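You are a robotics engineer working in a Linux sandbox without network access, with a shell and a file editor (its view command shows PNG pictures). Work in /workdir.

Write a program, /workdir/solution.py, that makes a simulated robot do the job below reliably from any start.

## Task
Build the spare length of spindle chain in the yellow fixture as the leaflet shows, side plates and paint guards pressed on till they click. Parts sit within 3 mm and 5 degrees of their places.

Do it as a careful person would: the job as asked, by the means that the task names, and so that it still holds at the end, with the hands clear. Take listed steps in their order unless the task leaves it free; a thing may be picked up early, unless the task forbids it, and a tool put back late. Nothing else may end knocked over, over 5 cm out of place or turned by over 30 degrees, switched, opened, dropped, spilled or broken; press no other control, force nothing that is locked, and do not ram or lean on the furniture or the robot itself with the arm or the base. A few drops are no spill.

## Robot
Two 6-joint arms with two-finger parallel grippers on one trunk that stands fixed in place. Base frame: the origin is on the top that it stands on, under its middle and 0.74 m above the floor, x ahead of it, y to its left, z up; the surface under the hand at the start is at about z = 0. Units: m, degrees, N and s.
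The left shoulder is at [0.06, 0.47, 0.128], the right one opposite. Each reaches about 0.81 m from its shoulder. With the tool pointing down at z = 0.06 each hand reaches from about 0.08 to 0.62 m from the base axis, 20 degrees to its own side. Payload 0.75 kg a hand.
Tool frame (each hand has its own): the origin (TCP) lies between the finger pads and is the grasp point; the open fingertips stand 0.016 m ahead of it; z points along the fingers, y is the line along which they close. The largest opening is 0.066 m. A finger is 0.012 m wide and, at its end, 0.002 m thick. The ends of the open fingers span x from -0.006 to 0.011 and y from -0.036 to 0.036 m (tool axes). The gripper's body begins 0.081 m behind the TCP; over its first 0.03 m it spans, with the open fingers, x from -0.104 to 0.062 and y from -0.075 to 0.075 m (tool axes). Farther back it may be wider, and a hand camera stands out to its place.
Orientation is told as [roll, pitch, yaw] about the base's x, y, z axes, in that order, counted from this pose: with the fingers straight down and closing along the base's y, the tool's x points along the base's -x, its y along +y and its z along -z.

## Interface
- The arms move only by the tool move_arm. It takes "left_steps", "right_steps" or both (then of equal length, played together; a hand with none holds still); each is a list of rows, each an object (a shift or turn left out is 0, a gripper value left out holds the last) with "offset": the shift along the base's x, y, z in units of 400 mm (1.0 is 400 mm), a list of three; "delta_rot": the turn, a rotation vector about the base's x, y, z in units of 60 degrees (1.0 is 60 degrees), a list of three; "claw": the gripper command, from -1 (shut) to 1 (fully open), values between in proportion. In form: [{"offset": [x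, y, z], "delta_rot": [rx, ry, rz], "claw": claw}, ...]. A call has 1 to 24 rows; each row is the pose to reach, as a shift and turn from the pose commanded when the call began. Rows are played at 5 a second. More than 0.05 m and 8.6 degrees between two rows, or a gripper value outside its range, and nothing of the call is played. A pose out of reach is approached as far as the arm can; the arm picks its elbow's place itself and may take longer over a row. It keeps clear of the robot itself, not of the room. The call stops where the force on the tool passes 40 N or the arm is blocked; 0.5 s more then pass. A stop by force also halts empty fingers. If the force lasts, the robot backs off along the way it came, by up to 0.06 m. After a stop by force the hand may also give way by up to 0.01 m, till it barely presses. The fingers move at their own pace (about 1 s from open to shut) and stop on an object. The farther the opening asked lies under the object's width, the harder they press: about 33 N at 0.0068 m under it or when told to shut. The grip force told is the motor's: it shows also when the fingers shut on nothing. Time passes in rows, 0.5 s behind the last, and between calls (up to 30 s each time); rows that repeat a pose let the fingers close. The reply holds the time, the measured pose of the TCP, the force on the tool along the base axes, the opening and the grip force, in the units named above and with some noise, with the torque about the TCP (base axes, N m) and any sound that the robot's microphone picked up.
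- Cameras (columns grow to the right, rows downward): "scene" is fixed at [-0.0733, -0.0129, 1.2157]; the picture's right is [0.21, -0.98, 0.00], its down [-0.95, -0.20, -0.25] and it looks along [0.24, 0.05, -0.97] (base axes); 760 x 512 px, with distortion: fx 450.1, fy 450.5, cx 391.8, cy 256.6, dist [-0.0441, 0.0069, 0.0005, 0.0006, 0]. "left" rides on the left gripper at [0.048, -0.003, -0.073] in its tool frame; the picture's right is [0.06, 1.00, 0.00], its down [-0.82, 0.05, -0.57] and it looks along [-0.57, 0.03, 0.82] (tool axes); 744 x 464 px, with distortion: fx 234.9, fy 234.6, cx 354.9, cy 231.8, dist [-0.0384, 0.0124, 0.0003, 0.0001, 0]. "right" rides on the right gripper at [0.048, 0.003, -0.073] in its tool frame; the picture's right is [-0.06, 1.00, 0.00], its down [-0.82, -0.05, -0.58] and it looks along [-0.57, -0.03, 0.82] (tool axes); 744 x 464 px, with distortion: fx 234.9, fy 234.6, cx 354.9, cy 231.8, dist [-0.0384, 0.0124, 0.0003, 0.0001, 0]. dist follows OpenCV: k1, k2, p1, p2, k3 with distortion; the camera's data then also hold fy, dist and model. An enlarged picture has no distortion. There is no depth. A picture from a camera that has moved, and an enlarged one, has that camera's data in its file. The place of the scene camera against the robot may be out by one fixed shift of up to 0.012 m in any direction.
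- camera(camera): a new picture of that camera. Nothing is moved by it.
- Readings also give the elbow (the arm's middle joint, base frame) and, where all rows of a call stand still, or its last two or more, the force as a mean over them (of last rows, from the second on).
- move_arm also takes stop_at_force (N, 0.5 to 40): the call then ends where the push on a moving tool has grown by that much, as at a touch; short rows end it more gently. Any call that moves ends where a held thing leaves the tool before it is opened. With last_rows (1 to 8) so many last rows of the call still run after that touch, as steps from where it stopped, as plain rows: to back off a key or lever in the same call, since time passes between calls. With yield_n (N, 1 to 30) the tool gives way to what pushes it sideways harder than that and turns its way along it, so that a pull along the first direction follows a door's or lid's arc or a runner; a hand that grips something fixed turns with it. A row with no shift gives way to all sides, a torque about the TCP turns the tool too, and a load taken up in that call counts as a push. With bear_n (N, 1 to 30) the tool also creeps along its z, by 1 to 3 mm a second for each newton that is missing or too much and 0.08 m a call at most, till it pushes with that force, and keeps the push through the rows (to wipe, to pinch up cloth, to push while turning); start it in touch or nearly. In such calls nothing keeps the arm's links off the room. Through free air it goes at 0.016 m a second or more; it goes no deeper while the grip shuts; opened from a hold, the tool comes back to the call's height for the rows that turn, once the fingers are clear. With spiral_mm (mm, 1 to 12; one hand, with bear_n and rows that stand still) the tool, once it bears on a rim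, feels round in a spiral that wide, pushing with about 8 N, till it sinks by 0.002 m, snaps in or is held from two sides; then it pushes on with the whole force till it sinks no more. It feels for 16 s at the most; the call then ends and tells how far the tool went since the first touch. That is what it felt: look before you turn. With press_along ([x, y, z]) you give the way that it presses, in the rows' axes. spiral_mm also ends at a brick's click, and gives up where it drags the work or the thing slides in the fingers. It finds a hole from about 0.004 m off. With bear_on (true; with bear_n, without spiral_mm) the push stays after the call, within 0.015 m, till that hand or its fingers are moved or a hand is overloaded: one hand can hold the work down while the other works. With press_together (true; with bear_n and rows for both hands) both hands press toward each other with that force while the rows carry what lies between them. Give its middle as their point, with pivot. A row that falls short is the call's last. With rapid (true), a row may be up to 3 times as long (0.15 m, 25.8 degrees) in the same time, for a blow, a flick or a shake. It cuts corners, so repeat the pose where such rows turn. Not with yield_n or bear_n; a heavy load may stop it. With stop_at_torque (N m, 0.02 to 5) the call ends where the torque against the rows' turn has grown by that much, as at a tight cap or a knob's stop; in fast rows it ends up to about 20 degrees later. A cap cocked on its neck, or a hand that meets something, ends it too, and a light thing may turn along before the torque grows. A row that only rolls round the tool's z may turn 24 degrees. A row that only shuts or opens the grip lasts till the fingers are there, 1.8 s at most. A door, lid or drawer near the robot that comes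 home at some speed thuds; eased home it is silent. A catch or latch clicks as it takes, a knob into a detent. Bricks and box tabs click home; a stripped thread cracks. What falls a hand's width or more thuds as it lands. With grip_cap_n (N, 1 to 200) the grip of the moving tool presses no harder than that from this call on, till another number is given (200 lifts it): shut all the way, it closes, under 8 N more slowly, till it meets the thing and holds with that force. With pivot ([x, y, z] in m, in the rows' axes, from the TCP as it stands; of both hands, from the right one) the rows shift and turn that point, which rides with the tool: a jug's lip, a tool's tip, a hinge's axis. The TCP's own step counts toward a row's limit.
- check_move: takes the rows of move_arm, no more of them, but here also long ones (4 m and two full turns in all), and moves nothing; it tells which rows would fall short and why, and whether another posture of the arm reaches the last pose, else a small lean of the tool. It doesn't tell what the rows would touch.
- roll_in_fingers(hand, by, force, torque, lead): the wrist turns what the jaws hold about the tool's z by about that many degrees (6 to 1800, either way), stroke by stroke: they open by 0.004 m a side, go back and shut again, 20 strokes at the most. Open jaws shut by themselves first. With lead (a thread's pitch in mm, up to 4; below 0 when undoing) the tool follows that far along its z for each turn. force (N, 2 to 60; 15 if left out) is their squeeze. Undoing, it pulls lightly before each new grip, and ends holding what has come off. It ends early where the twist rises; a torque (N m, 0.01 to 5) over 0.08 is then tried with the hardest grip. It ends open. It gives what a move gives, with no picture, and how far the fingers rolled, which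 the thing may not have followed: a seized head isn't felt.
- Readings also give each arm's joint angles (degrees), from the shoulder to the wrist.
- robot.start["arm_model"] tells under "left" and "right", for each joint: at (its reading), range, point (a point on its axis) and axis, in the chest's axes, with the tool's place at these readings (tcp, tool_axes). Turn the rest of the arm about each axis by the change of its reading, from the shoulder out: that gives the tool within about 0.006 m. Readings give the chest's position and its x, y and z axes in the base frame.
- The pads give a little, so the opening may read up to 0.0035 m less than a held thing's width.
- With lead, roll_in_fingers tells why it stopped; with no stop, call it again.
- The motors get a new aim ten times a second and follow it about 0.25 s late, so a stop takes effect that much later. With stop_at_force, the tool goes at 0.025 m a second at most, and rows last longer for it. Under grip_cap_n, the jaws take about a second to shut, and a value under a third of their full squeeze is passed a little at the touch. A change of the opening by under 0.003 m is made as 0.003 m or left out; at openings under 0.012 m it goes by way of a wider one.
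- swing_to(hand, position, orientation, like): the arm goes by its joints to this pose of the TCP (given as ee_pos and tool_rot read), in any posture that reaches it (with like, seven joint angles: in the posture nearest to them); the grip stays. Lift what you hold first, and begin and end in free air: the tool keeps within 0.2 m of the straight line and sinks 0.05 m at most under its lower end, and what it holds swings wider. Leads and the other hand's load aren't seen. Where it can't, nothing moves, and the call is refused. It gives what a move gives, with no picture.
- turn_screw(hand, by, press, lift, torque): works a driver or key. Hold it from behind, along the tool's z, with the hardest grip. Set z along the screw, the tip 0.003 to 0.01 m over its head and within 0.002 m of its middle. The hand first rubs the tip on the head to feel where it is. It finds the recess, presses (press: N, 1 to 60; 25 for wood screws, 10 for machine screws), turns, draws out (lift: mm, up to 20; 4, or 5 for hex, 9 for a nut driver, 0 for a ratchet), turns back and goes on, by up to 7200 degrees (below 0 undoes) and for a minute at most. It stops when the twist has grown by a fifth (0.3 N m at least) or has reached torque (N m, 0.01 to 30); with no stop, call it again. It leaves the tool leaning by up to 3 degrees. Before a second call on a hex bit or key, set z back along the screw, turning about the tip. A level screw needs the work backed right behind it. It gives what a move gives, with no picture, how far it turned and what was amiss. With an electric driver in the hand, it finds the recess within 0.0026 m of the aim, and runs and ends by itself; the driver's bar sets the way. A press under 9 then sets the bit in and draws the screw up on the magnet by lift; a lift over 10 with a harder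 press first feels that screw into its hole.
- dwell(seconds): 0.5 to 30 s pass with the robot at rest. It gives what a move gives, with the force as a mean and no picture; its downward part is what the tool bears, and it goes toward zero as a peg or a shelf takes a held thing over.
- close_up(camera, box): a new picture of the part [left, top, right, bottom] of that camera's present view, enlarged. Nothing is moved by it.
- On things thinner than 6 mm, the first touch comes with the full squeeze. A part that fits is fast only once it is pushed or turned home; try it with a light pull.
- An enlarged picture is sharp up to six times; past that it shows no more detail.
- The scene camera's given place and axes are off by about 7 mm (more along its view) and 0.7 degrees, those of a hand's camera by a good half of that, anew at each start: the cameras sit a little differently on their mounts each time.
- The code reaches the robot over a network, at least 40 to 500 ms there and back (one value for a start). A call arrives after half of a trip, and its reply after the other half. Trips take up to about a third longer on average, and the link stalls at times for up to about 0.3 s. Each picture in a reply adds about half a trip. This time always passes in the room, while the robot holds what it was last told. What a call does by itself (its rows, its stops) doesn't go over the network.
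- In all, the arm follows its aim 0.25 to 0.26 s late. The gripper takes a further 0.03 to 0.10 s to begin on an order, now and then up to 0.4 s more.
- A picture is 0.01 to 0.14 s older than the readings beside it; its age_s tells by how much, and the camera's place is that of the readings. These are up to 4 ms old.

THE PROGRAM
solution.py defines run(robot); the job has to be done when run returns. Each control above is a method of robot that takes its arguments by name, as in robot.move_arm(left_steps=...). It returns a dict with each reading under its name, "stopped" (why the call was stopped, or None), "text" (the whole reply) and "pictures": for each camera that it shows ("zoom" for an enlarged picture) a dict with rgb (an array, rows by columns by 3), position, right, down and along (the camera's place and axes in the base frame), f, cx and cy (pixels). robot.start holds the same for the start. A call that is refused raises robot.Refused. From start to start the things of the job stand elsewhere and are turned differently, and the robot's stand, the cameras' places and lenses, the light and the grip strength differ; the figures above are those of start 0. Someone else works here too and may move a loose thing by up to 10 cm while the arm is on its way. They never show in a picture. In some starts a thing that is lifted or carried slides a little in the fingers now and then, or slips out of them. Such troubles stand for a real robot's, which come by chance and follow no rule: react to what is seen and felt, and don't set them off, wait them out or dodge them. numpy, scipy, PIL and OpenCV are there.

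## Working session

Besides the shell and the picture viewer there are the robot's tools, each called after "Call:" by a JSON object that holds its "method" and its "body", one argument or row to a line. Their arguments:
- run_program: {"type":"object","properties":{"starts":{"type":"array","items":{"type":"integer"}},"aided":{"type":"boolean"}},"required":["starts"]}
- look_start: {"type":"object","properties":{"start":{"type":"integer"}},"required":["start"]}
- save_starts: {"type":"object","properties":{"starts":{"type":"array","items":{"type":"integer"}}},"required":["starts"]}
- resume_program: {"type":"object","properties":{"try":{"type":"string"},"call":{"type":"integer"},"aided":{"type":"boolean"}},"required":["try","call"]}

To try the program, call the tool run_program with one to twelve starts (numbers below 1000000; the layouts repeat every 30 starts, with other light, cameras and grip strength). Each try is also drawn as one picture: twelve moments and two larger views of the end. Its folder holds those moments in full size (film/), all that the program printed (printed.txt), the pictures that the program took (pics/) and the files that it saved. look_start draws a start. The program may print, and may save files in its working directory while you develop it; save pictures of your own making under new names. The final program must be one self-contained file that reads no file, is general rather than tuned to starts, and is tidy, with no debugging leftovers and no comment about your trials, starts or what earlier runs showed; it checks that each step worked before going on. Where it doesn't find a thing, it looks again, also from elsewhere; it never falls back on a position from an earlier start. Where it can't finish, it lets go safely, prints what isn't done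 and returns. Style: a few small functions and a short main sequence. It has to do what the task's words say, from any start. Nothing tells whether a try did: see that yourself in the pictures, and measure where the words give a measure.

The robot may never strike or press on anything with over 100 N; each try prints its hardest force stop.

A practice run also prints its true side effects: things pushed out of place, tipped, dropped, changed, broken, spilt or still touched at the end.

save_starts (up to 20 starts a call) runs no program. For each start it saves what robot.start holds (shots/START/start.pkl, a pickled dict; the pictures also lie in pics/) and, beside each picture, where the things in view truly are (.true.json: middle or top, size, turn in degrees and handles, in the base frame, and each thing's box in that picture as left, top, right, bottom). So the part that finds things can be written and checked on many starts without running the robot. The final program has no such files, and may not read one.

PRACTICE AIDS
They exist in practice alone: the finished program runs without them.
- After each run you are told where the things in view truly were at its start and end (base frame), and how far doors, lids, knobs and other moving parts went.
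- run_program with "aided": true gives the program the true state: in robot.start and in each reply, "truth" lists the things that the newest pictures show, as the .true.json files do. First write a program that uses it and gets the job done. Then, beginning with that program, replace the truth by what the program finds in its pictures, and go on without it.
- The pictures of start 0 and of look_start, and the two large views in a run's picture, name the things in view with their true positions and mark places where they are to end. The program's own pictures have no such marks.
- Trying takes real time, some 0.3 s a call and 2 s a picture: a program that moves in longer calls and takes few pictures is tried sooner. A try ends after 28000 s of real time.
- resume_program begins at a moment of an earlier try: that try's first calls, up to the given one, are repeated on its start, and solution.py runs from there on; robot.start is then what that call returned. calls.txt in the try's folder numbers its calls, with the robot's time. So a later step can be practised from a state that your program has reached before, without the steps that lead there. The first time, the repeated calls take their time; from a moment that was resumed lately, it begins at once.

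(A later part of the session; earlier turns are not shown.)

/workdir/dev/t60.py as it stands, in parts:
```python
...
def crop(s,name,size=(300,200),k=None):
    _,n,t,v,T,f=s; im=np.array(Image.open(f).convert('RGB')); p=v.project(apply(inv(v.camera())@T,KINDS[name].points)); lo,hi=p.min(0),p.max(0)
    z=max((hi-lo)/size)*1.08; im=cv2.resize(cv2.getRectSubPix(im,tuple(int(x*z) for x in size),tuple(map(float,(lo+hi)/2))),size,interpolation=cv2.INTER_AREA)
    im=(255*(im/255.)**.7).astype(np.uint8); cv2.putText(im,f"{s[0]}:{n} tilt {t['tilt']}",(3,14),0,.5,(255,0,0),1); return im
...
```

Call:
{"method": "run_program", "body": {
  "starts": [200,201,202,203,204,205,206,207,208,209],
  "aided": false
}}

```text
start 200: the program ran to its end; ended at 1337 s after 694 calls; force stops 0; side effects: none; picture: runs/035_start200/film.png
truly, at the start (base frame, m): pin link middle [0.082, 0.132, 0.023], turned 20.0 degrees; pin link middle [0.262, 0.233, 0.023], turned -166.0 degrees; pin link middle [0.405, 0.268, 0.023], turned -2.0 degrees; roller link middle [0.23, 0.166, 0.009], turned -14.0 degrees; roller link middle [0.367, 0.167, 0.009], turned 47.0 degrees; roller link middle [0.326, -0.005, 0.009], turned -55.0 degrees; roller link middle [0.137, 0.039, 0.009], turned -160.0 degrees; black spindle middle [0.439, -0.005, 0.077], turned 80.0 degrees; silver spindle middle [0.405, -0.202, 0.089], turned 80.0 degrees; black spindle middle [0.43, -0.054, 0.077], turned 80.0 degrees; black spindle middle [0.422, -0.103, 0.077], turned 80.0 degrees; silver spindle middle [0.396, -0.251, 0.089], turned 80.0 degrees; black spindle middle [0.413, -0.153, 0.077], turned 80.0 degrees; side plate middle [0.222, -0.278, 0.022], turned -84.0 degrees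; side plate middle [0.268, -0.273, 0.022], turned -84.0 degrees; side plate middle [0.313, -0.268, 0.022], turned -84.0 degrees
truly, at the end (base frame, m): pin link middle [0.258, -0.01, 0.035], turned -90.0 degrees; pin link middle [0.258, 0.06, 0.035], turned 90.0 degrees; roller link middle [0.258, -0.045, 0.024], turned 89.0 degrees; roller link middle [0.258, 0.096, 0.024], turned 90.0 degrees; roller link middle [0.258, -0.115, 0.024], turned -90.0 degrees; roller link middle [0.258, 0.025, 0.024], turned 90.0 degrees; black spindle middle [0.258, 0.078, 0.103], turned 9.0 degrees; silver spindle middle [0.259, 0.043, 0.115], turned 150.0 degrees; black spindle middle [0.259, -0.028, 0.103], turned 24.0 degrees; black spindle middle [0.259, 0.007, 0.103], turned 98.0 degrees; silver spindle middle [0.258, -0.062, 0.115], turned 90.0 degrees; black spindle middle [0.259, -0.098, 0.103], turned 142.0 degrees; side plate middle [0.258, -0.01, 0.035], turned -90.0 degrees; side plate middle [0.258, -0.08, 0.035], turned -90.0 degrees; side plate middle [0.258, 0.06, 0.035], turned 90.0 degrees; paint guard middle [0.258, -0.098, 0.175], turned -61.0 degrees
Trying again: the left arm stopped: stopped in row 5 (left hand): the held thing left the tool; the commanded pose is now the measured one
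Trying again: a paint guard is not seen in its place
The chain is built.

start 201: the program ran to its end; ended at 1061 s after 653 calls; force stops 0; side effects: none; picture: runs/035_start201/film.png
truly, at the start (base frame, m): pin link middle [0.354, 0.2, 0.023], turned 74.0 degrees; pin link middle [0.195, 0.17, 0.023], turned -91.0 degrees; pin link middle [0.352, 0.282, 0.023], turned 48.0 degrees; roller link middle [0.158, 0.231, 0.009], turned 159.0 degrees; roller link middle [0.14, 0.035, 0.009], turned 150.0 degrees; roller link middle [0.286, 0.31, 0.009], turned 169.0 degrees; roller link middle [0.312, 0.009, 0.009], turned 54.0 degrees; black spindle middle [0.381, 0.085, 0.077], turned 95.0 degrees; silver spindle middle [0.399, -0.114, 0.089], turned 95.0 degrees; black spindle middle [0.385, 0.035, 0.077], turned 95.0 degrees; black spindle middle [0.39, -0.014, 0.077], turned 95.0 degrees; silver spindle middle [0.404, -0.164, 0.089], turned 95.0 degrees; black spindle middle [0.394, -0.064, 0.077], turned 95.0 degrees; side plate middle [0.209, -0.154, 0.022], turned -92.0 degrees; side plate middle [0.255, -0.156, 0.022], turned -92.0 degrees; side plate middle [0.301, -0.157, 0.022], turned -92.0 degrees
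truly, at the end (base frame, m): pin link middle [0.258, 0.09, 0.035], turned -89.0 degrees; pin link middle [0.258, 0.02, 0.035], turned 89.0 degrees; pin link middle [0.258, 0.16, 0.035], turned 90.0 degrees; roller link middle [0.258, 0.196, 0.024], turned 90.0 degrees; roller link middle [0.258, 0.125, 0.024], turned 89.0 degrees; roller link middle [0.258, 0.055, 0.024], turned 90.0 degrees; roller link middle [0.258, -0.015, 0.024], turned -90.0 degrees; black spindle middle [0.258, 0.178, 0.103], turned 0.0 degrees; silver spindle middle [0.259, 0.038, 0.115], turned 162.0 degrees; black spindle middle [0.259, 0.073, 0.103], turned 115.0 degrees; black spindle middle [0.258, 0.108, 0.103], turned 149.0 degrees; silver spindle middle [0.258, 0.143, 0.115], turned 178.0 degrees; black spindle middle [0.258, 0.003, 0.103], turned 62.0 degrees; side plate middle [0.258, 0.16, 0.035], turned 90.0 degrees; side plate middle [0.258, 0.09, 0.035], turned 91.0 degrees; side plate middle [0.258, 0.02, 0.035], turned -90.0 degrees
The chain is built.

start 202: the program ran to its end; ended at 1072 s after 623 calls; force stops 0; side effects: none; picture: runs/035_start202/film.png
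truly, at the start (base frame, m): pin link middle [0.222, 0.193, 0.023], turned -21.0 degrees; pin link middle [0.035, 0.166, 0.023], turned 143.0 degrees; pin link middle [0.38, 0.329, 0.023], turned -93.0 degrees; roller link middle [0.395, 0.143, 0.009], turned 35.0 degrees; roller link middle [0.378, 0.219, 0.009], turned -170.0 degrees; roller link middle [0.302, 0.28, 0.009], turned -84.0 degrees; roller link middle [0.184, 0.042, 0.009], turned 72.0 degrees; black spindle middle [0.388, 0.028, 0.077], turned 97.0 degrees; silver spindle middle [0.412, -0.171, 0.089], turned 97.0 degrees; black spindle middle [0.394, -0.022, 0.077], turned 97.0 degrees; black spindle middle [0.4, -0.071, 0.077], turned 97.0 degrees; silver spindle middle [0.418, -0.22, 0.089], turned 97.0 degrees; black spindle middle [0.406, -0.121, 0.077], turned 97.0 degrees; side plate middle [0.227, -0.245, 0.022], turned -90.0 degrees; side plate middle [0.273, -0.245, 0.022], turned -90.0 degrees; side plate middle [0.319, -0.245, 0.022], turned -90.0 degrees
truly, at the end (base frame, m): pin link middle [0.258, -0.01, 0.035], turned -90.0 degrees; pin link middle [0.258, -0.08, 0.035], turned 91.0 degrees; pin link middle [0.258, 0.06, 0.035], turned -89.0 degrees; roller link middle [0.258, 0.025, 0.024], turned -89.0 degrees; roller link middle [0.258, 0.096, 0.024], turned 90.0 degrees; roller link middle [0.258, -0.045, 0.024], turned 90.0 degrees; roller link middle [0.258, -0.115, 0.024], turned 90.0 degrees; black spindle middle [0.258, 0.078, 0.103], turned 46.0 degrees; silver spindle middle [0.259, 0.043, 0.115], turned 61.0 degrees; black spindle middle [0.259, -0.028, 0.103], turned 24.0 degrees; black spindle middle [0.259, 0.008, 0.103], turned 97.0 degrees; silver spindle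 middle [0.258, -0.062, 0.115], turned 60.0 degrees; black spindle middle [0.259, -0.097, 0.103], turned 136.0 degrees; side plate middle [0.258, 0.06, 0.035], turned 91.0 degrees; side plate middle [0.258, -0.01, 0.035], turned -90.0 degrees; side plate middle [0.258, -0.08, 0.035], turned -89.0 degrees
The chain is built.

start 203: the program ran to its end; ended at 2414 s after 1157 calls; force stops 0; side effects: none; picture: runs/035_start203/film.png
truly, at the start (base frame, m): pin link middle [0.109, 0.347, 0.023], turned 84.0 degrees; pin link middle [0.323, 0.349, 0.023], turned -129.0 degrees; pin link middle [0.191, 0.301, 0.023], turned -89.0 degrees; roller link middle [0.112, 0.028, 0.009], turned -89.0 degrees; roller link middle [0.083, 0.156, 0.009], turned -63.0 degrees; roller link middle [0.364, 0.292, 0.009], turned 178.0 degrees; roller link middle [0.35, 0.08, 0.009], turned 156.0 degrees; black spindle middle [0.43, 0.055, 0.077], turned 88.0 degrees; silver spindle middle [0.422, -0.145, 0.089], turned 88.0 degrees; black spindle middle [0.428, 0.005, 0.077], turned 88.0 degrees; black spindle middle [0.426, -0.045, 0.077], turned 88.0 degrees; silver spindle middle [0.42, -0.195, 0.089], turned 88.0 degrees; black spindle middle [0.424, -0.095, 0.077], turned 88.0 degrees; side plate middle [0.236, -0.211, 0.022], turned -92.0 degrees; side plate middle [0.282, -0.213, 0.022], turned -92.0 degrees; side plate middle [0.328, -0.214, 0.022], turned -92.0 degrees
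truly, at the end (base frame, m): pin link middle [0.258, -0.03, 0.035], turned -90.0 degrees; pin link middle [0.258, 0.11, 0.035], turned -90.0 degrees; pin link middle [0.258, 0.041, 0.035], turned 89.0 degrees; roller link middle [0.258, -0.066, 0.024], turned -91.0 degrees; roller link middle [0.258, 0.005, 0.024], turned -88.0 degrees; roller link middle [0.258, 0.075, 0.024], turned 90.0 degrees; roller link middle [0.258, 0.146, 0.024], turned -90.0 degrees; black spindle middle [0.259, 0.128, 0.103], turned 20.0 degrees; silver spindle middle [0.258, 0.092, 0.115], turned 56.0 degrees; black spindle middle [0.257, 0.023, 0.103], turned 133.0 degrees; black spindle middle [0.259, 0.058, 0.103], turned 148.0 degrees; silver spindle middle [0.258, -0.012, 0.115], turned 80.0 degrees; black spindle middle [0.258, -0.047, 0.103], turned 100.0 degrees; side plate middle [0.258, 0.11, 0.035], turned 90.0 degrees; side plate middle [0.258, -0.03, 0.035], turned -90.0 degrees; side plate middle [0.258, 0.041, 0.035], turned -92.0 degrees
Trying again: the fingers missed a pin link
Trying again: a pin link is not where it was
Trying again: a pin link is not where it was
Trying again: a pin link is not where it was
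Trying again: the fingers missed a pin link
Trying again: a pin link is not where it was
Trying again: a pin link is not where it was
Trying again: a pin link is not where it was
The chain is built.

start 204: the program ran to its end; ended at 1162 s after 644 calls; force stops 0; side effects: none; picture: runs/035_start204/film.png
truly, at the start (base frame, m): pin link middle [0.096, 0.217, 0.023], turned -17.0 degrees; pin link middle [0.149, 0.166, 0.023], turned -170.0 degrees; pin link middle [0.21, 0.35, 0.023], turned 35.0 degrees; roller link middle [0.412, 0.306, 0.009], turned 137.0 degrees; roller link middle [0.413, 0.2, 0.009], turned -47.0 degrees; roller link middle [0.327, 0.268, 0.009], turned 69.0 degrees; roller link middle [0.118, 0.272, 0.009], turned -161.0 degrees; black spindle middle [0.435, 0.089, 0.077], turned 93.0 degrees; silver spindle middle [0.446, -0.11, 0.089], turned 93.0 degrees; black spindle middle [0.438, 0.04, 0.077], turned 93.0 degrees; black spindle middle [0.441, -0.01, 0.077], turned 93.0 degrees; silver spindle middle [0.449, -0.16, 0.089], turned 93.0 degrees; black spindle middle [0.444, -0.06, 0.077], turned 93.0 degrees; side plate middle [0.133, -0.162, 0.022], turned -100.0 degrees; side plate middle [0.178, -0.17, 0.022], turned -100.0 degrees; side plate middle [0.223, -0.178, 0.022], turned -100.0 degrees
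truly, at the end (base frame, m): pin link middle [0.258, 0.16, 0.035], turned 90.0 degrees; pin link middle [0.258, 0.09, 0.035], turned -89.0 degrees; pin link middle [0.259, 0.02, 0.035], turned -90.0 degrees; roller link middle [0.259, 0.055, 0.024], turned 90.0 degrees; roller link middle [0.258, 0.126, 0.024], turned -91.0 degrees; roller link middle [0.258, 0.196, 0.024], turned 91.0 degrees; roller link middle [0.259, -0.015, 0.024], turned 90.0 degrees; black spindle middle [0.258, 0.178, 0.103], turned 22.0 degrees; silver spindle middle [0.259, 0.143, 0.115], turned 72.0 degrees; black spindle middle [0.259, 0.073, 0.103], turned 120.0 degrees; black spindle middle [0.258, 0.108, 0.103], turned 140.0 degrees; silver spindle middle [0.259, 0.038, 0.115], turned 159.0 degrees; black spindle middle [0.259, 0.003, 0.103], turned 143.0 degrees; side plate middle [0.259, 0.02, 0.035], turned -90.0 degrees; side plate middle [0.258, 0.09, 0.035], turned 91.0 degrees; side plate middle [0.258, 0.16, 0.035], turned 90.0 degrees
The chain is built.

start 205: the program ran to its end; ended at 1003 s after 586 calls; force stops 0; side effects: none; picture: runs/035_start205/film.png
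truly, at the start (base frame, m): pin link middle [0.28, 0.279, 0.023], turned -142.0 degrees; pin link middle [0.396, 0.161, 0.023], turned 83.0 degrees; pin link middle [0.151, -0.023, 0.023], turned -3.0 degrees; roller link middle [0.15, 0.146, 0.009], turned -155.0 degrees; roller link middle [0.191, 0.069, 0.009], turned -21.0 degrees; roller link middle [0.161, 0.204, 0.009], turned 138.0 degrees; roller link middle [0.24, 0.217, 0.009], turned -170.0 degrees; black spindle middle [0.432, 0.014, 0.077], turned 91.0 degrees; silver spindle middle [0.437, -0.186, 0.089], turned 91.0 degrees; black spindle middle [0.433, -0.036, 0.077], turned 91.0 degrees; black spindle middle [0.434, -0.086, 0.077], turned 91.0 degrees; silver spindle middle [0.438, -0.236, 0.089], turned 91.0 degrees; black spindle middle [0.435, -0.136, 0.077], turned 91.0 degrees; side plate middle [0.241, -0.247, 0.022], turned -67.0 degrees; side plate middle [0.284, -0.229, 0.022], turned -67.0 degrees; side plate middle [0.326, -0.211, 0.022], turned -67.0 degrees
truly, at the end (base frame, m): pin link middle [0.258, -0.01, 0.035], turned 90.0 degrees; pin link middle [0.258, 0.06, 0.035], turned 90.0 degrees; pin link middle [0.258, -0.081, 0.035], turned -90.0 degrees; roller link middle [0.258, 0.025, 0.024], turned -90.0 degrees; roller link middle [0.258, 0.095, 0.024], turned -91.0 degrees; roller link middle [0.258, -0.116, 0.024], turned -90.0 degrees; roller link middle [0.258, -0.045, 0.024], turned -90.0 degrees; black spindle middle [0.257, 0.077, 0.103], turned 29.0 degrees; silver spindle middle [0.258, -0.063, 0.115], turned 144.0 degrees; black spindle middle [0.257, -0.027, 0.103], turned 40.0 degrees; black spindle middle [0.257, 0.008, 0.103], turned 103.0 degrees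; silver spindle middle [0.257, 0.043, 0.115], turned 177.0 degrees; black spindle middle [0.258, -0.098, 0.103], turned 162.0 degrees; side plate middle [0.258, 0.06, 0.035], turned 90.0 degrees; side plate middle [0.258, -0.01, 0.035], turned -89.0 degrees; side plate middle [0.258, -0.081, 0.035], turned -90.0 degrees
The chain is built.

start 206: the program ran to its end; ended at 1014 s after 617 calls; force stops 0; side effects: none; picture: runs/035_start206/film.png
truly, at the start (base frame, m): pin link middle [0.211, 0.288, 0.023], turned -82.0 degrees; pin link middle [0.335, 0.136, 0.023], turned -104.0 degrees; pin link middle [0.257, 0.313, 0.023], turned -112.0 degrees; roller link middle [0.38, 0.173, 0.009], turned -78.0 degrees; roller link middle [0.374, 0.064, 0.009], turned -148.0 degrees; roller link middle [0.331, -0.016, 0.009], turned 25.0 degrees; roller link middle [0.121, -0.005, 0.009], turned -124.0 degrees; black spindle middle [0.437, 0.002, 0.077], turned 85.0 degrees; silver spindle middle [0.419, -0.197, 0.089], turned 85.0 degrees; black spindle middle [0.432, -0.048, 0.077], turned 85.0 degrees; black spindle middle [0.428, -0.098, 0.077], turned 85.0 degrees; silver spindle middle [0.415, -0.247, 0.089], turned 85.0 degrees; black spindle middle [0.423, -0.148, 0.077], turned 85.0 degrees; side plate middle [0.195, -0.269, 0.022], turned -72.0 degrees; side plate middle [0.239, -0.255, 0.022], turned -72.0 degrees; side plate middle [0.283, -0.24, 0.022], turned -72.0 degrees
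truly, at the end (base frame, m): pin link middle [0.258, -0.08, 0.035], turned 90.0 degrees; pin link middle [0.258, 0.06, 0.035], turned -91.0 degrees; pin link middle [0.258, -0.009, 0.035], turned 91.0 degrees; roller link middle [0.258, 0.096, 0.024], turned -89.0 degrees; roller link middle [0.258, 0.025, 0.024], turned 90.0 degrees; roller link middle [0.258, -0.045, 0.024], turned -90.0 degrees; roller link middle [0.258, -0.115, 0.024], turned -90.0 degrees; black spindle middle [0.259, 0.078, 0.103], turned 15.0 degrees; silver spindle middle [0.257, -0.062, 0.115], turned 144.0 degrees; black spindle middle [0.259, -0.027, 0.103], turned 29.0 degrees; black spindle middle [0.258, 0.008, 0.103], turned 105.0 degrees; silver spindle middle [0.257, 0.043, 0.115], turned 178.0 degrees; black spindle middle [0.258, -0.098, 0.103], turned 168.0 degrees; side plate middle [0.258, 0.06, 0.035], turned 88.0 degrees; side plate middle [0.258, -0.009, 0.035], turned -89.0 degrees; side plate middle [0.258, -0.08, 0.035], turned -90.0 degrees
The chain is built.

start 207: the program ran to its end; ended at 1038 s after 627 calls; force stops 0; side effects: none; picture: runs/035_start207/film.png
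truly, at the start (base frame, m): pin link middle [0.156, 0.15, 0.023], turned 125.0 degrees; pin link middle [0.35, 0.156, 0.023], turned -33.0 degrees; pin link middle [0.295, 0.316, 0.023], turned 103.0 degrees; roller link middle [0.342, 0.343, 0.009], turned 72.0 degrees; roller link middle [0.085, 0.026, 0.009], turned 138.0 degrees; roller link middle [0.144, 0.252, 0.009], turned -163.0 degrees; roller link middle [0.339, 0.039, 0.009], turned -121.0 degrees; black spindle middle [0.424, 0.043, 0.077], turned 88.0 degrees; silver spindle middle [0.419, -0.157, 0.089], turned 88.0 degrees; black spindle middle [0.423, -0.007, 0.077], turned 88.0 degrees; black spindle middle [0.421, -0.057, 0.077], turned 88.0 degrees; silver spindle middle [0.417, -0.207, 0.089], turned 88.0 degrees; black spindle middle [0.42, -0.107, 0.077], turned 88.0 degrees; side plate middle [0.267, -0.277, 0.022], turned -89.0 degrees; side plate middle [0.313, -0.276, 0.022], turned -89.0 degrees; side plate middle [0.359, -0.276, 0.022], turned -89.0 degrees
truly, at the end (base frame, m): pin link middle [0.258, 0.06, 0.035], turned 91.0 degrees; pin link middle [0.258, -0.08, 0.035], turned -91.0 degrees; roller link middle [0.258, 0.095, 0.024], turned 90.0 degrees; roller link middle [0.258, -0.045, 0.024], turned 91.0 degrees; roller link middle [0.258, -0.115, 0.024], turned -91.0 degrees; roller link middle [0.258, 0.025, 0.024], turned 90.0 degrees; black spindle middle [0.258, 0.077, 0.103], turned 47.0 degrees; silver spindle middle [0.259, 0.042, 0.115], turned 148.0 degrees; black spindle middle [0.258, -0.028, 0.103], turned 27.0 degrees; black spindle middle [0.259, 0.007, 0.103], turned 32.0 degrees; silver spindle middle [0.259, -0.062, 0.115], turned 70.0 degrees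; black spindle middle [0.258, -0.097, 0.103], turned 149.0 degrees; side plate middle [0.258, 0.06, 0.035], turned 90.0 degrees; side plate middle [0.258, -0.01, 0.035], turned -90.0 degrees; side plate middle [0.258, -0.08, 0.035], turned -91.0 degrees; paint guard middle [0.258, 0.077, 0.175], turned 67.0 degrees
The chain is built.

start 208: the program ran to its end; ended at 1084 s after 629 calls; force stops 0; side effects: none; picture: runs/035_start208/film.png
truly, at the start (base frame, m): pin link middle [0.378, 0.078, 0.023], turned 82.0 degrees; pin link middle [0.125, 0.086, 0.023], turned 100.0 degrees; pin link middle [0.313, 0.094, 0.023], turned 56.0 degrees; roller link middle [0.227, 0.259, 0.009], turned 79.0 degrees; roller link middle [0.181, 0.071, 0.009], turned 110.0 degrees; roller link middle [0.392, 0.195, 0.009], turned 27.0 degrees; roller link middle [0.287, 0.259, 0.009], turned -161.0 degrees; black spindle middle [0.385, -0.003, 0.077], turned 90.0 degrees; silver spindle middle [0.386, -0.203, 0.089], turned 90.0 degrees; black spindle middle [0.385, -0.053, 0.077], turned 90.0 degrees; black spindle middle [0.385, -0.103, 0.077], turned 90.0 degrees; silver spindle middle [0.387, -0.253, 0.089], turned 90.0 degrees; black spindle middle [0.386, -0.153, 0.077], turned 90.0 degrees; side plate middle [0.166, -0.235, 0.022], turned -105.0 degrees; side plate middle [0.211, -0.248, 0.022], turned -105.0 degrees; side plate middle [0.255, -0.26, 0.022], turned -105.0 degrees
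truly, at the end (base frame, m): pin link middle [0.258, -0.009, 0.035], turned 91.0 degrees; pin link middle [0.258, 0.06, 0.035], turned 90.0 degrees; pin link middle [0.258, -0.08, 0.035], turned -91.0 degrees; roller link middle [0.258, -0.115, 0.024], turned -91.0 degrees; roller link middle [0.258, 0.025, 0.024], turned 89.0 degrees; roller link middle [0.258, 0.096, 0.024], turned -90.0 degrees; roller link middle [0.258, -0.045, 0.024], turned -89.0 degrees; black spindle middle [0.258, 0.078, 0.103], turned 18.0 degrees; silver spindle middle [0.259, -0.062, 0.115], turned 150.0 degrees; black spindle middle [0.258, -0.027, 0.103], turned 13.0 degrees; black spindle middle [0.258, 0.008, 0.103], turned 90.0 degrees; silver spindle middle [0.258, 0.043, 0.115], turned 15.0 degrees; black spindle middle [0.258, -0.097, 0.103], turned 109.0 degrees; side plate middle [0.258, 0.06, 0.035], turned 89.0 degrees; side plate middle [0.258, -0.009, 0.035], turned -90.0 degrees; side plate middle [0.258, -0.08, 0.035], turned -91.0 degrees
The chain is built.

start 209: the program ran to its end; ended at 1122 s after 698 calls; force stops 0; side effects: none; picture: runs/035_start209/film.png
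truly, at the start (base frame, m): pin link middle [0.068, 0.218, 0.023], turned -72.0 degrees; pin link middle [0.151, -0.038, 0.023], turned -93.0 degrees; pin link middle [0.294, 0.211, 0.023], turned -164.0 degrees; roller link middle [0.443, 0.284, 0.009], turned 83.0 degrees; roller link middle [0.581, -0.08, 0.009], turned -55.0 degrees; roller link middle [0.362, -0.032, 0.009], turned 114.0 degrees; roller link middle [0.362, -0.093, 0.009], turned -30.0 degrees; black spindle middle [0.451, 0.106, 0.077], turned 87.0 degrees; silver spindle middle [0.439, -0.094, 0.089], turned 87.0 degrees; black spindle middle [0.448, 0.056, 0.077], turned 87.0 degrees; black spindle middle [0.445, 0.006, 0.077], turned 87.0 degrees; silver spindle middle [0.436, -0.144, 0.089], turned 87.0 degrees; black spindle middle [0.442, -0.044, 0.077], turned 87.0 degrees; side plate middle [0.19, -0.25, 0.022], turned -92.0 degrees; side plate middle [0.236, -0.251, 0.022], turned -92.0 degrees; side plate middle [0.282, -0.253, 0.022], turned -92.0 degrees
truly, at the end (base frame, m): pin link middle [0.258, -0.01, 0.035], turned -90.0 degrees; pin link middle [0.258, -0.08, 0.035], turned -89.0 degrees; pin link middle [0.258, 0.061, 0.035], turned -90.0 degrees; roller link middle [0.258, 0.096, 0.024], turned 92.0 degrees; roller link middle [0.258, -0.045, 0.024], turned -90.0 degrees; roller link middle [0.259, 0.025, 0.024], turned 90.0 degrees; roller link middle [0.258, -0.115, 0.024], turned -91.0 degrees; black spindle middle [0.259, 0.078, 0.103], turned 42.0 degrees; silver spindle middle [0.259, 0.043, 0.115], turned 90.0 degrees; black spindle middle [0.259, -0.027, 0.103], turned 123.0 degrees; black spindle middle [0.258, 0.007, 0.103], turned 143.0 degrees;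 silver spindle middle [0.258, -0.062, 0.115], turned 102.0 degrees; black spindle middle [0.259, -0.097, 0.103], turned 148.0 degrees; side plate middle [0.258, 0.061, 0.035], turned 90.0 degrees; side plate middle [0.258, -0.01, 0.035], turned -90.0 degrees; side plate middle [0.258, -0.08, 0.035], turned -90.0 degrees
Trying again: a roller link is not where it was
The chain is built.
```

```bash
cd /workdir && ls runs/035_start200 runs/035_start200/film && ls runs/035_start200/pics | wc -l && ls runs/035_start200/pics | tail -8 && cat dev/mont.py
```

```text
runs/035_start200:
calls.txt
film
film.png
pics
printed.txt
solution.py

runs/035_start200/film:
00_0s.png
01_44s.png
02_97s.png
03_164s.png
04_240s.png
05_333s.png
06_418s.png
07_576s.png
08_795s.png
09_1034s.png
10_1149s.png
11_1337s.png
414
726_zoom.json
726_zoom.png
731_right.json
731_right.png
732_zoom.json
732_zoom.png
734_zoom.json
734_zoom.png
import sys
from PIL import Image, ImageDraw
def mont(fs,out='/workdir/pics/m.png',cols=2,w=744):
    ims=[Image.open(f).convert('RGB') for f in fs]
    ims=[i.resize((w,int(i.height*w/i.width)),Image.LANCZOS) if i.width!=w else i for i in ims]
    h=max(i.height for i in ims); rows=(len(ims)+cols-1)//cols
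    W=Image.new('RGB',(w*cols,h*rows))
    for k,(i,f) in enumerate(zip(ims,fs)):
        ImageDraw.Draw(i).text((3,3),f.split('/')[-1][:-4],fill=(255,0,0))
        W.paste(i,((k%cols)*w,(k//cols)*h))
    W.save(out)
if __name__=='__main__':
    mont(sys.argv[3:],cols=int(sys.argv[1]),w=int(sys.argv[2]))
```

View /workdir/runs/035_start200/film.png

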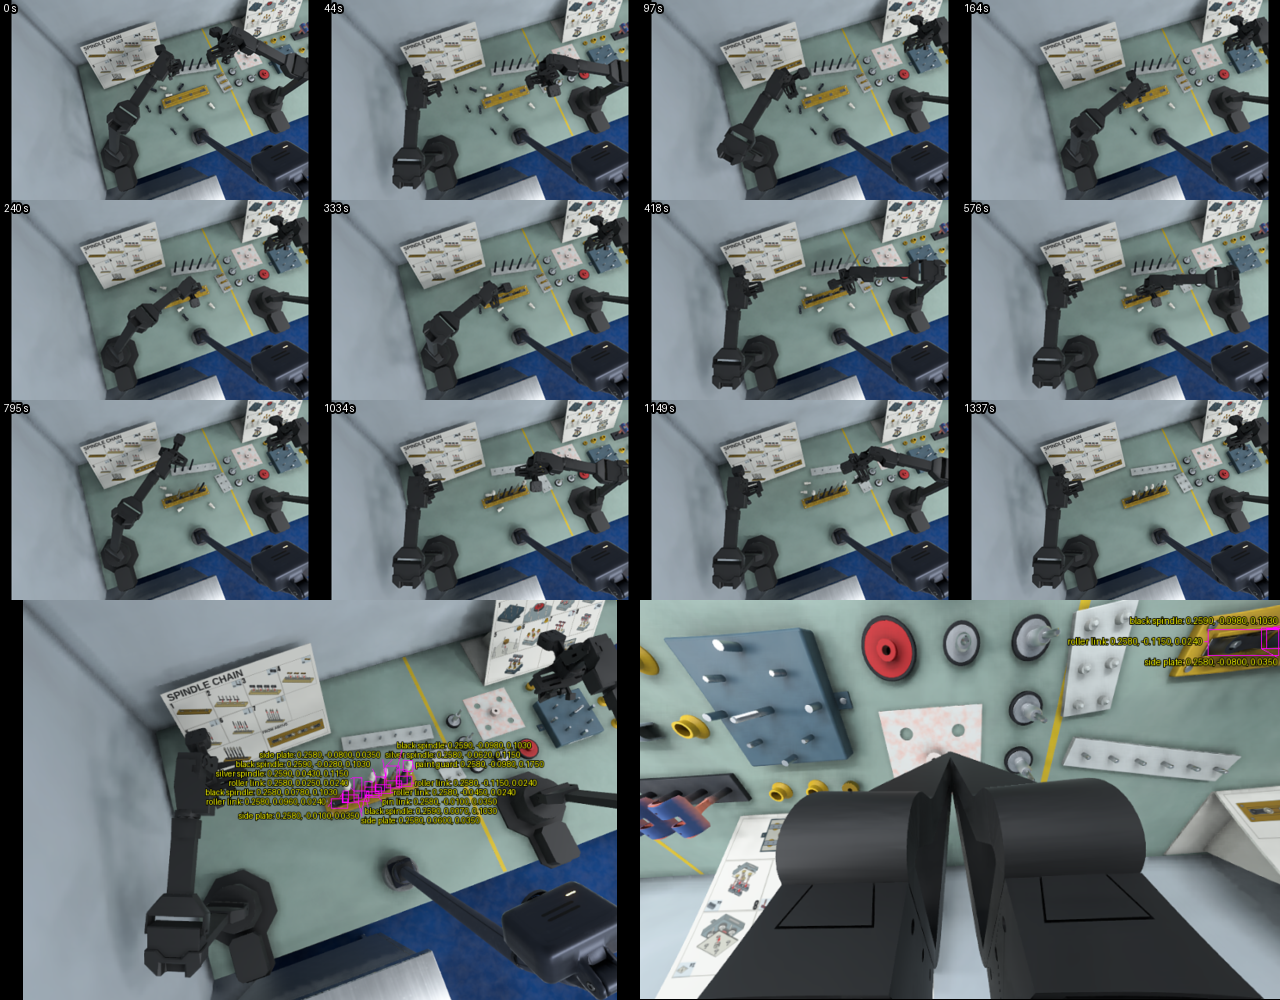

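```bash
cd /workdir && rm -f pics/m.png && python3 - <<'E'
import glob, numpy as np, cv2
from PIL import Image, ImageDraw
tiles=[]
for s in range(200,210):
    f=sorted(glob.glob(f'runs/035_start{s}/film/11_*'))[0]
    im=Image.open(f).convert('RGB'); a=np.array(im)
    hsv=cv2.cvtColor(a,cv2.COLOR_RGB2HSV)
    m=((hsv[...,0]>15)&(hsv[...,0]<32)&(hsv[...,1]>130)&(hsv[...,2]>70)).astype(np.uint8)
    m=cv2.morphologyEx(m,cv2.MORPH_CLOSE,np.ones((9,9),np.uint8))
    m=cv2.morphologyEx(m,cv2.MORPH_OPEN,np.ones((9,9),np.uint8))
    n,l,st,c=cv2.connectedComponentsWithStats(m)
    k=1+np.argmax(st[1:,4]); x,y=c[k]
    t=im.crop((int(x-75),int(y-60),int(x+75),int(y+40))).resize((600,400),Image.LANCZOS)
    ImageDraw.Draw(t).text((4,4),str(s),fill=(255,0,0))
    tiles.append(t); print(s,im.size,int(x),int(y))
W=Image.new('RGB',(1800,1600))
for k,t in enumerate(tiles): W.paste(t,((k%3)*600,(k//3)*400))
W.save('pics/m.png')
E
```

```text
200 (640, 400) 369 193
201 (640, 400) 348 207
202 (640, 400) 355 212
203 (640, 400) 355 155
204 (640, 400) 348 182
205 (640, 400) 354 202
206 (640, 400) 369 189
207 (640, 400) 369 170
208 (640, 400) 285 128
209 (640, 400) 388 196
```

View /workdir/pics/m.png

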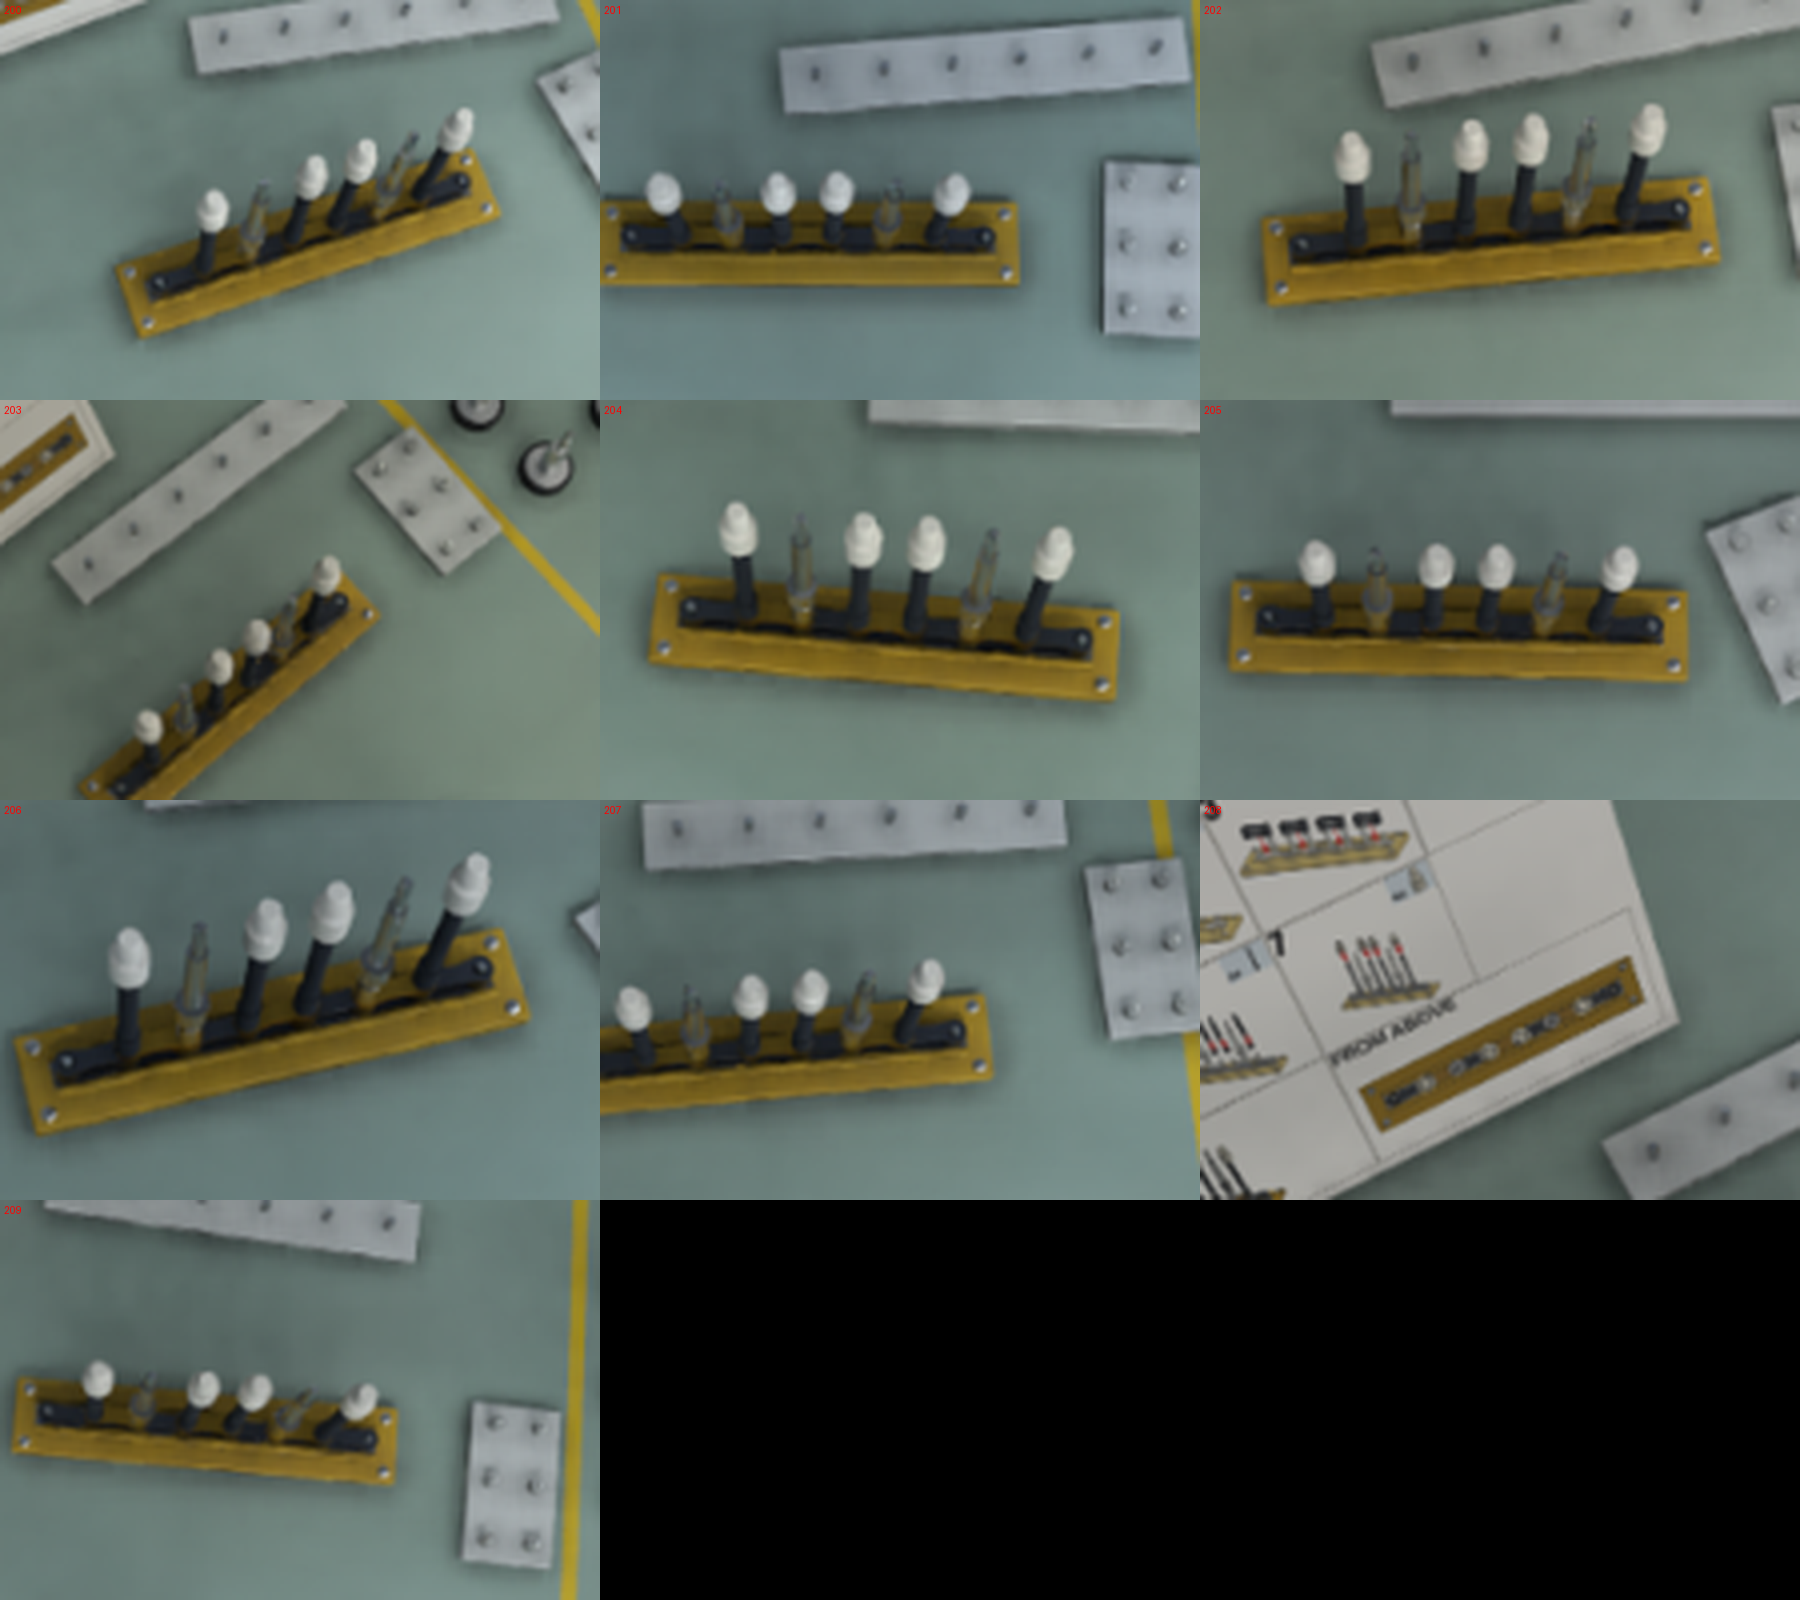

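```bash
cd /workdir && rm -f pics/m.png && python3 dev/mont.py 1 1280 runs/035_start208/film/11_* ; head -c 900 runs/035_start200/calls.txt; echo; for s in 200 201 202 203 204 205 206 207 208 209; do echo -n "$s: "; grep -ci click runs/035_start$s/calls.txt; done; grep -n -i "click" solution.py | head -20
```

```text
1 0.9 s swing_to
2 3.7 s move_arm
3 4.6 s swing_to
4 6.4 s move_arm
5 6.6 s close_up
6 9.2 s camera
7 15.1 s move_arm
8 16.3 s move_arm
9 16.5 s camera
10 20.2 s move_arm
11 20.4 s camera
12 24.3 s move_arm
13 24.6 s camera
14 28.1 s move_arm
15 28.3 s camera
16 31.8 s move_arm
17 32.0 s camera
18 35.3 s move_arm
19 35.6 s close_up
20 38.1 s camera
21 43.8 s move_arm
22 45.0 s move_arm
23 45.2 s camera
24 48.9 s move_arm
25 49.2 s camera
26 53.1 s move_arm
27 53.3 s camera
28 82.5 s move_arm
29 84.6 s move_arm
30 84.9 s camera
31 90.6 s move_arm
32 91.9 s move_arm
33 92.2 s camera
34 96.9 s move_arm
35 97.1 s camera
36 100.6 s move_arm
37 100.8 s camera
38 104.1 s move_arm
39 104.4 s camera
40 107.3 s move_arm
41 107.5 s camera
42 110.6 s move_arm
43 110.8 s camera
44 116.2 s move_arm
45 116.4 s camera
46 120.1 s move_arm
47 120.3 s camera
48 123.2 s move_arm
49 123.4 s camera
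50 146.8 s
200: 0
201: 0
202: 0
203: 0
204: 0
205: 0
206: 0
207: 0
208: 0
209: 0
220:    it in, spare holds only to move it, and presses are poses of the shut fingers that click it home.
584:        self.held, self.in_hand, self.aim, self.clicked = None, None, None, False
593:        self.clicked |= any(sound in str(reply.get('heard')) for sound in ('snap', 'click'))
1575:    thing, seat, hand.clicked = hand.held, inv(cell.fixture.pose) @ goal, False
1585:        if height(hand, goal) < step.proud and norm((hand.part() - goal)[:2, 3]) < 4 * MM or hand.clicked:
1602:    if not hand.clicked and (amiss if score > 0.3 else kind is not GUARD):
1606:    thing.pose, thing.seat, thing.loose = cell.fixture.pose @ seat, seat, kind.presses is not None and not hand.clicked
1623:def push_till_click(hand, goal):
1633:        if hand.clicked or hand.aim is None or norm(miss) > 0.016:
1642:    """Presses a part down with the shut fingertips till it clicks."""
1653:    hand.clicked = False
1656:    push_till_click(hand, seen.pose @ tool)
1658:    thing.loose = not hand.clicked
1660:        raise Trouble(f'a {thing.kind.name} has not clicked')
1701:    """Does the next thing that a step of the leaflet needs. A plate that will not click after a fall may be upside down."""
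```

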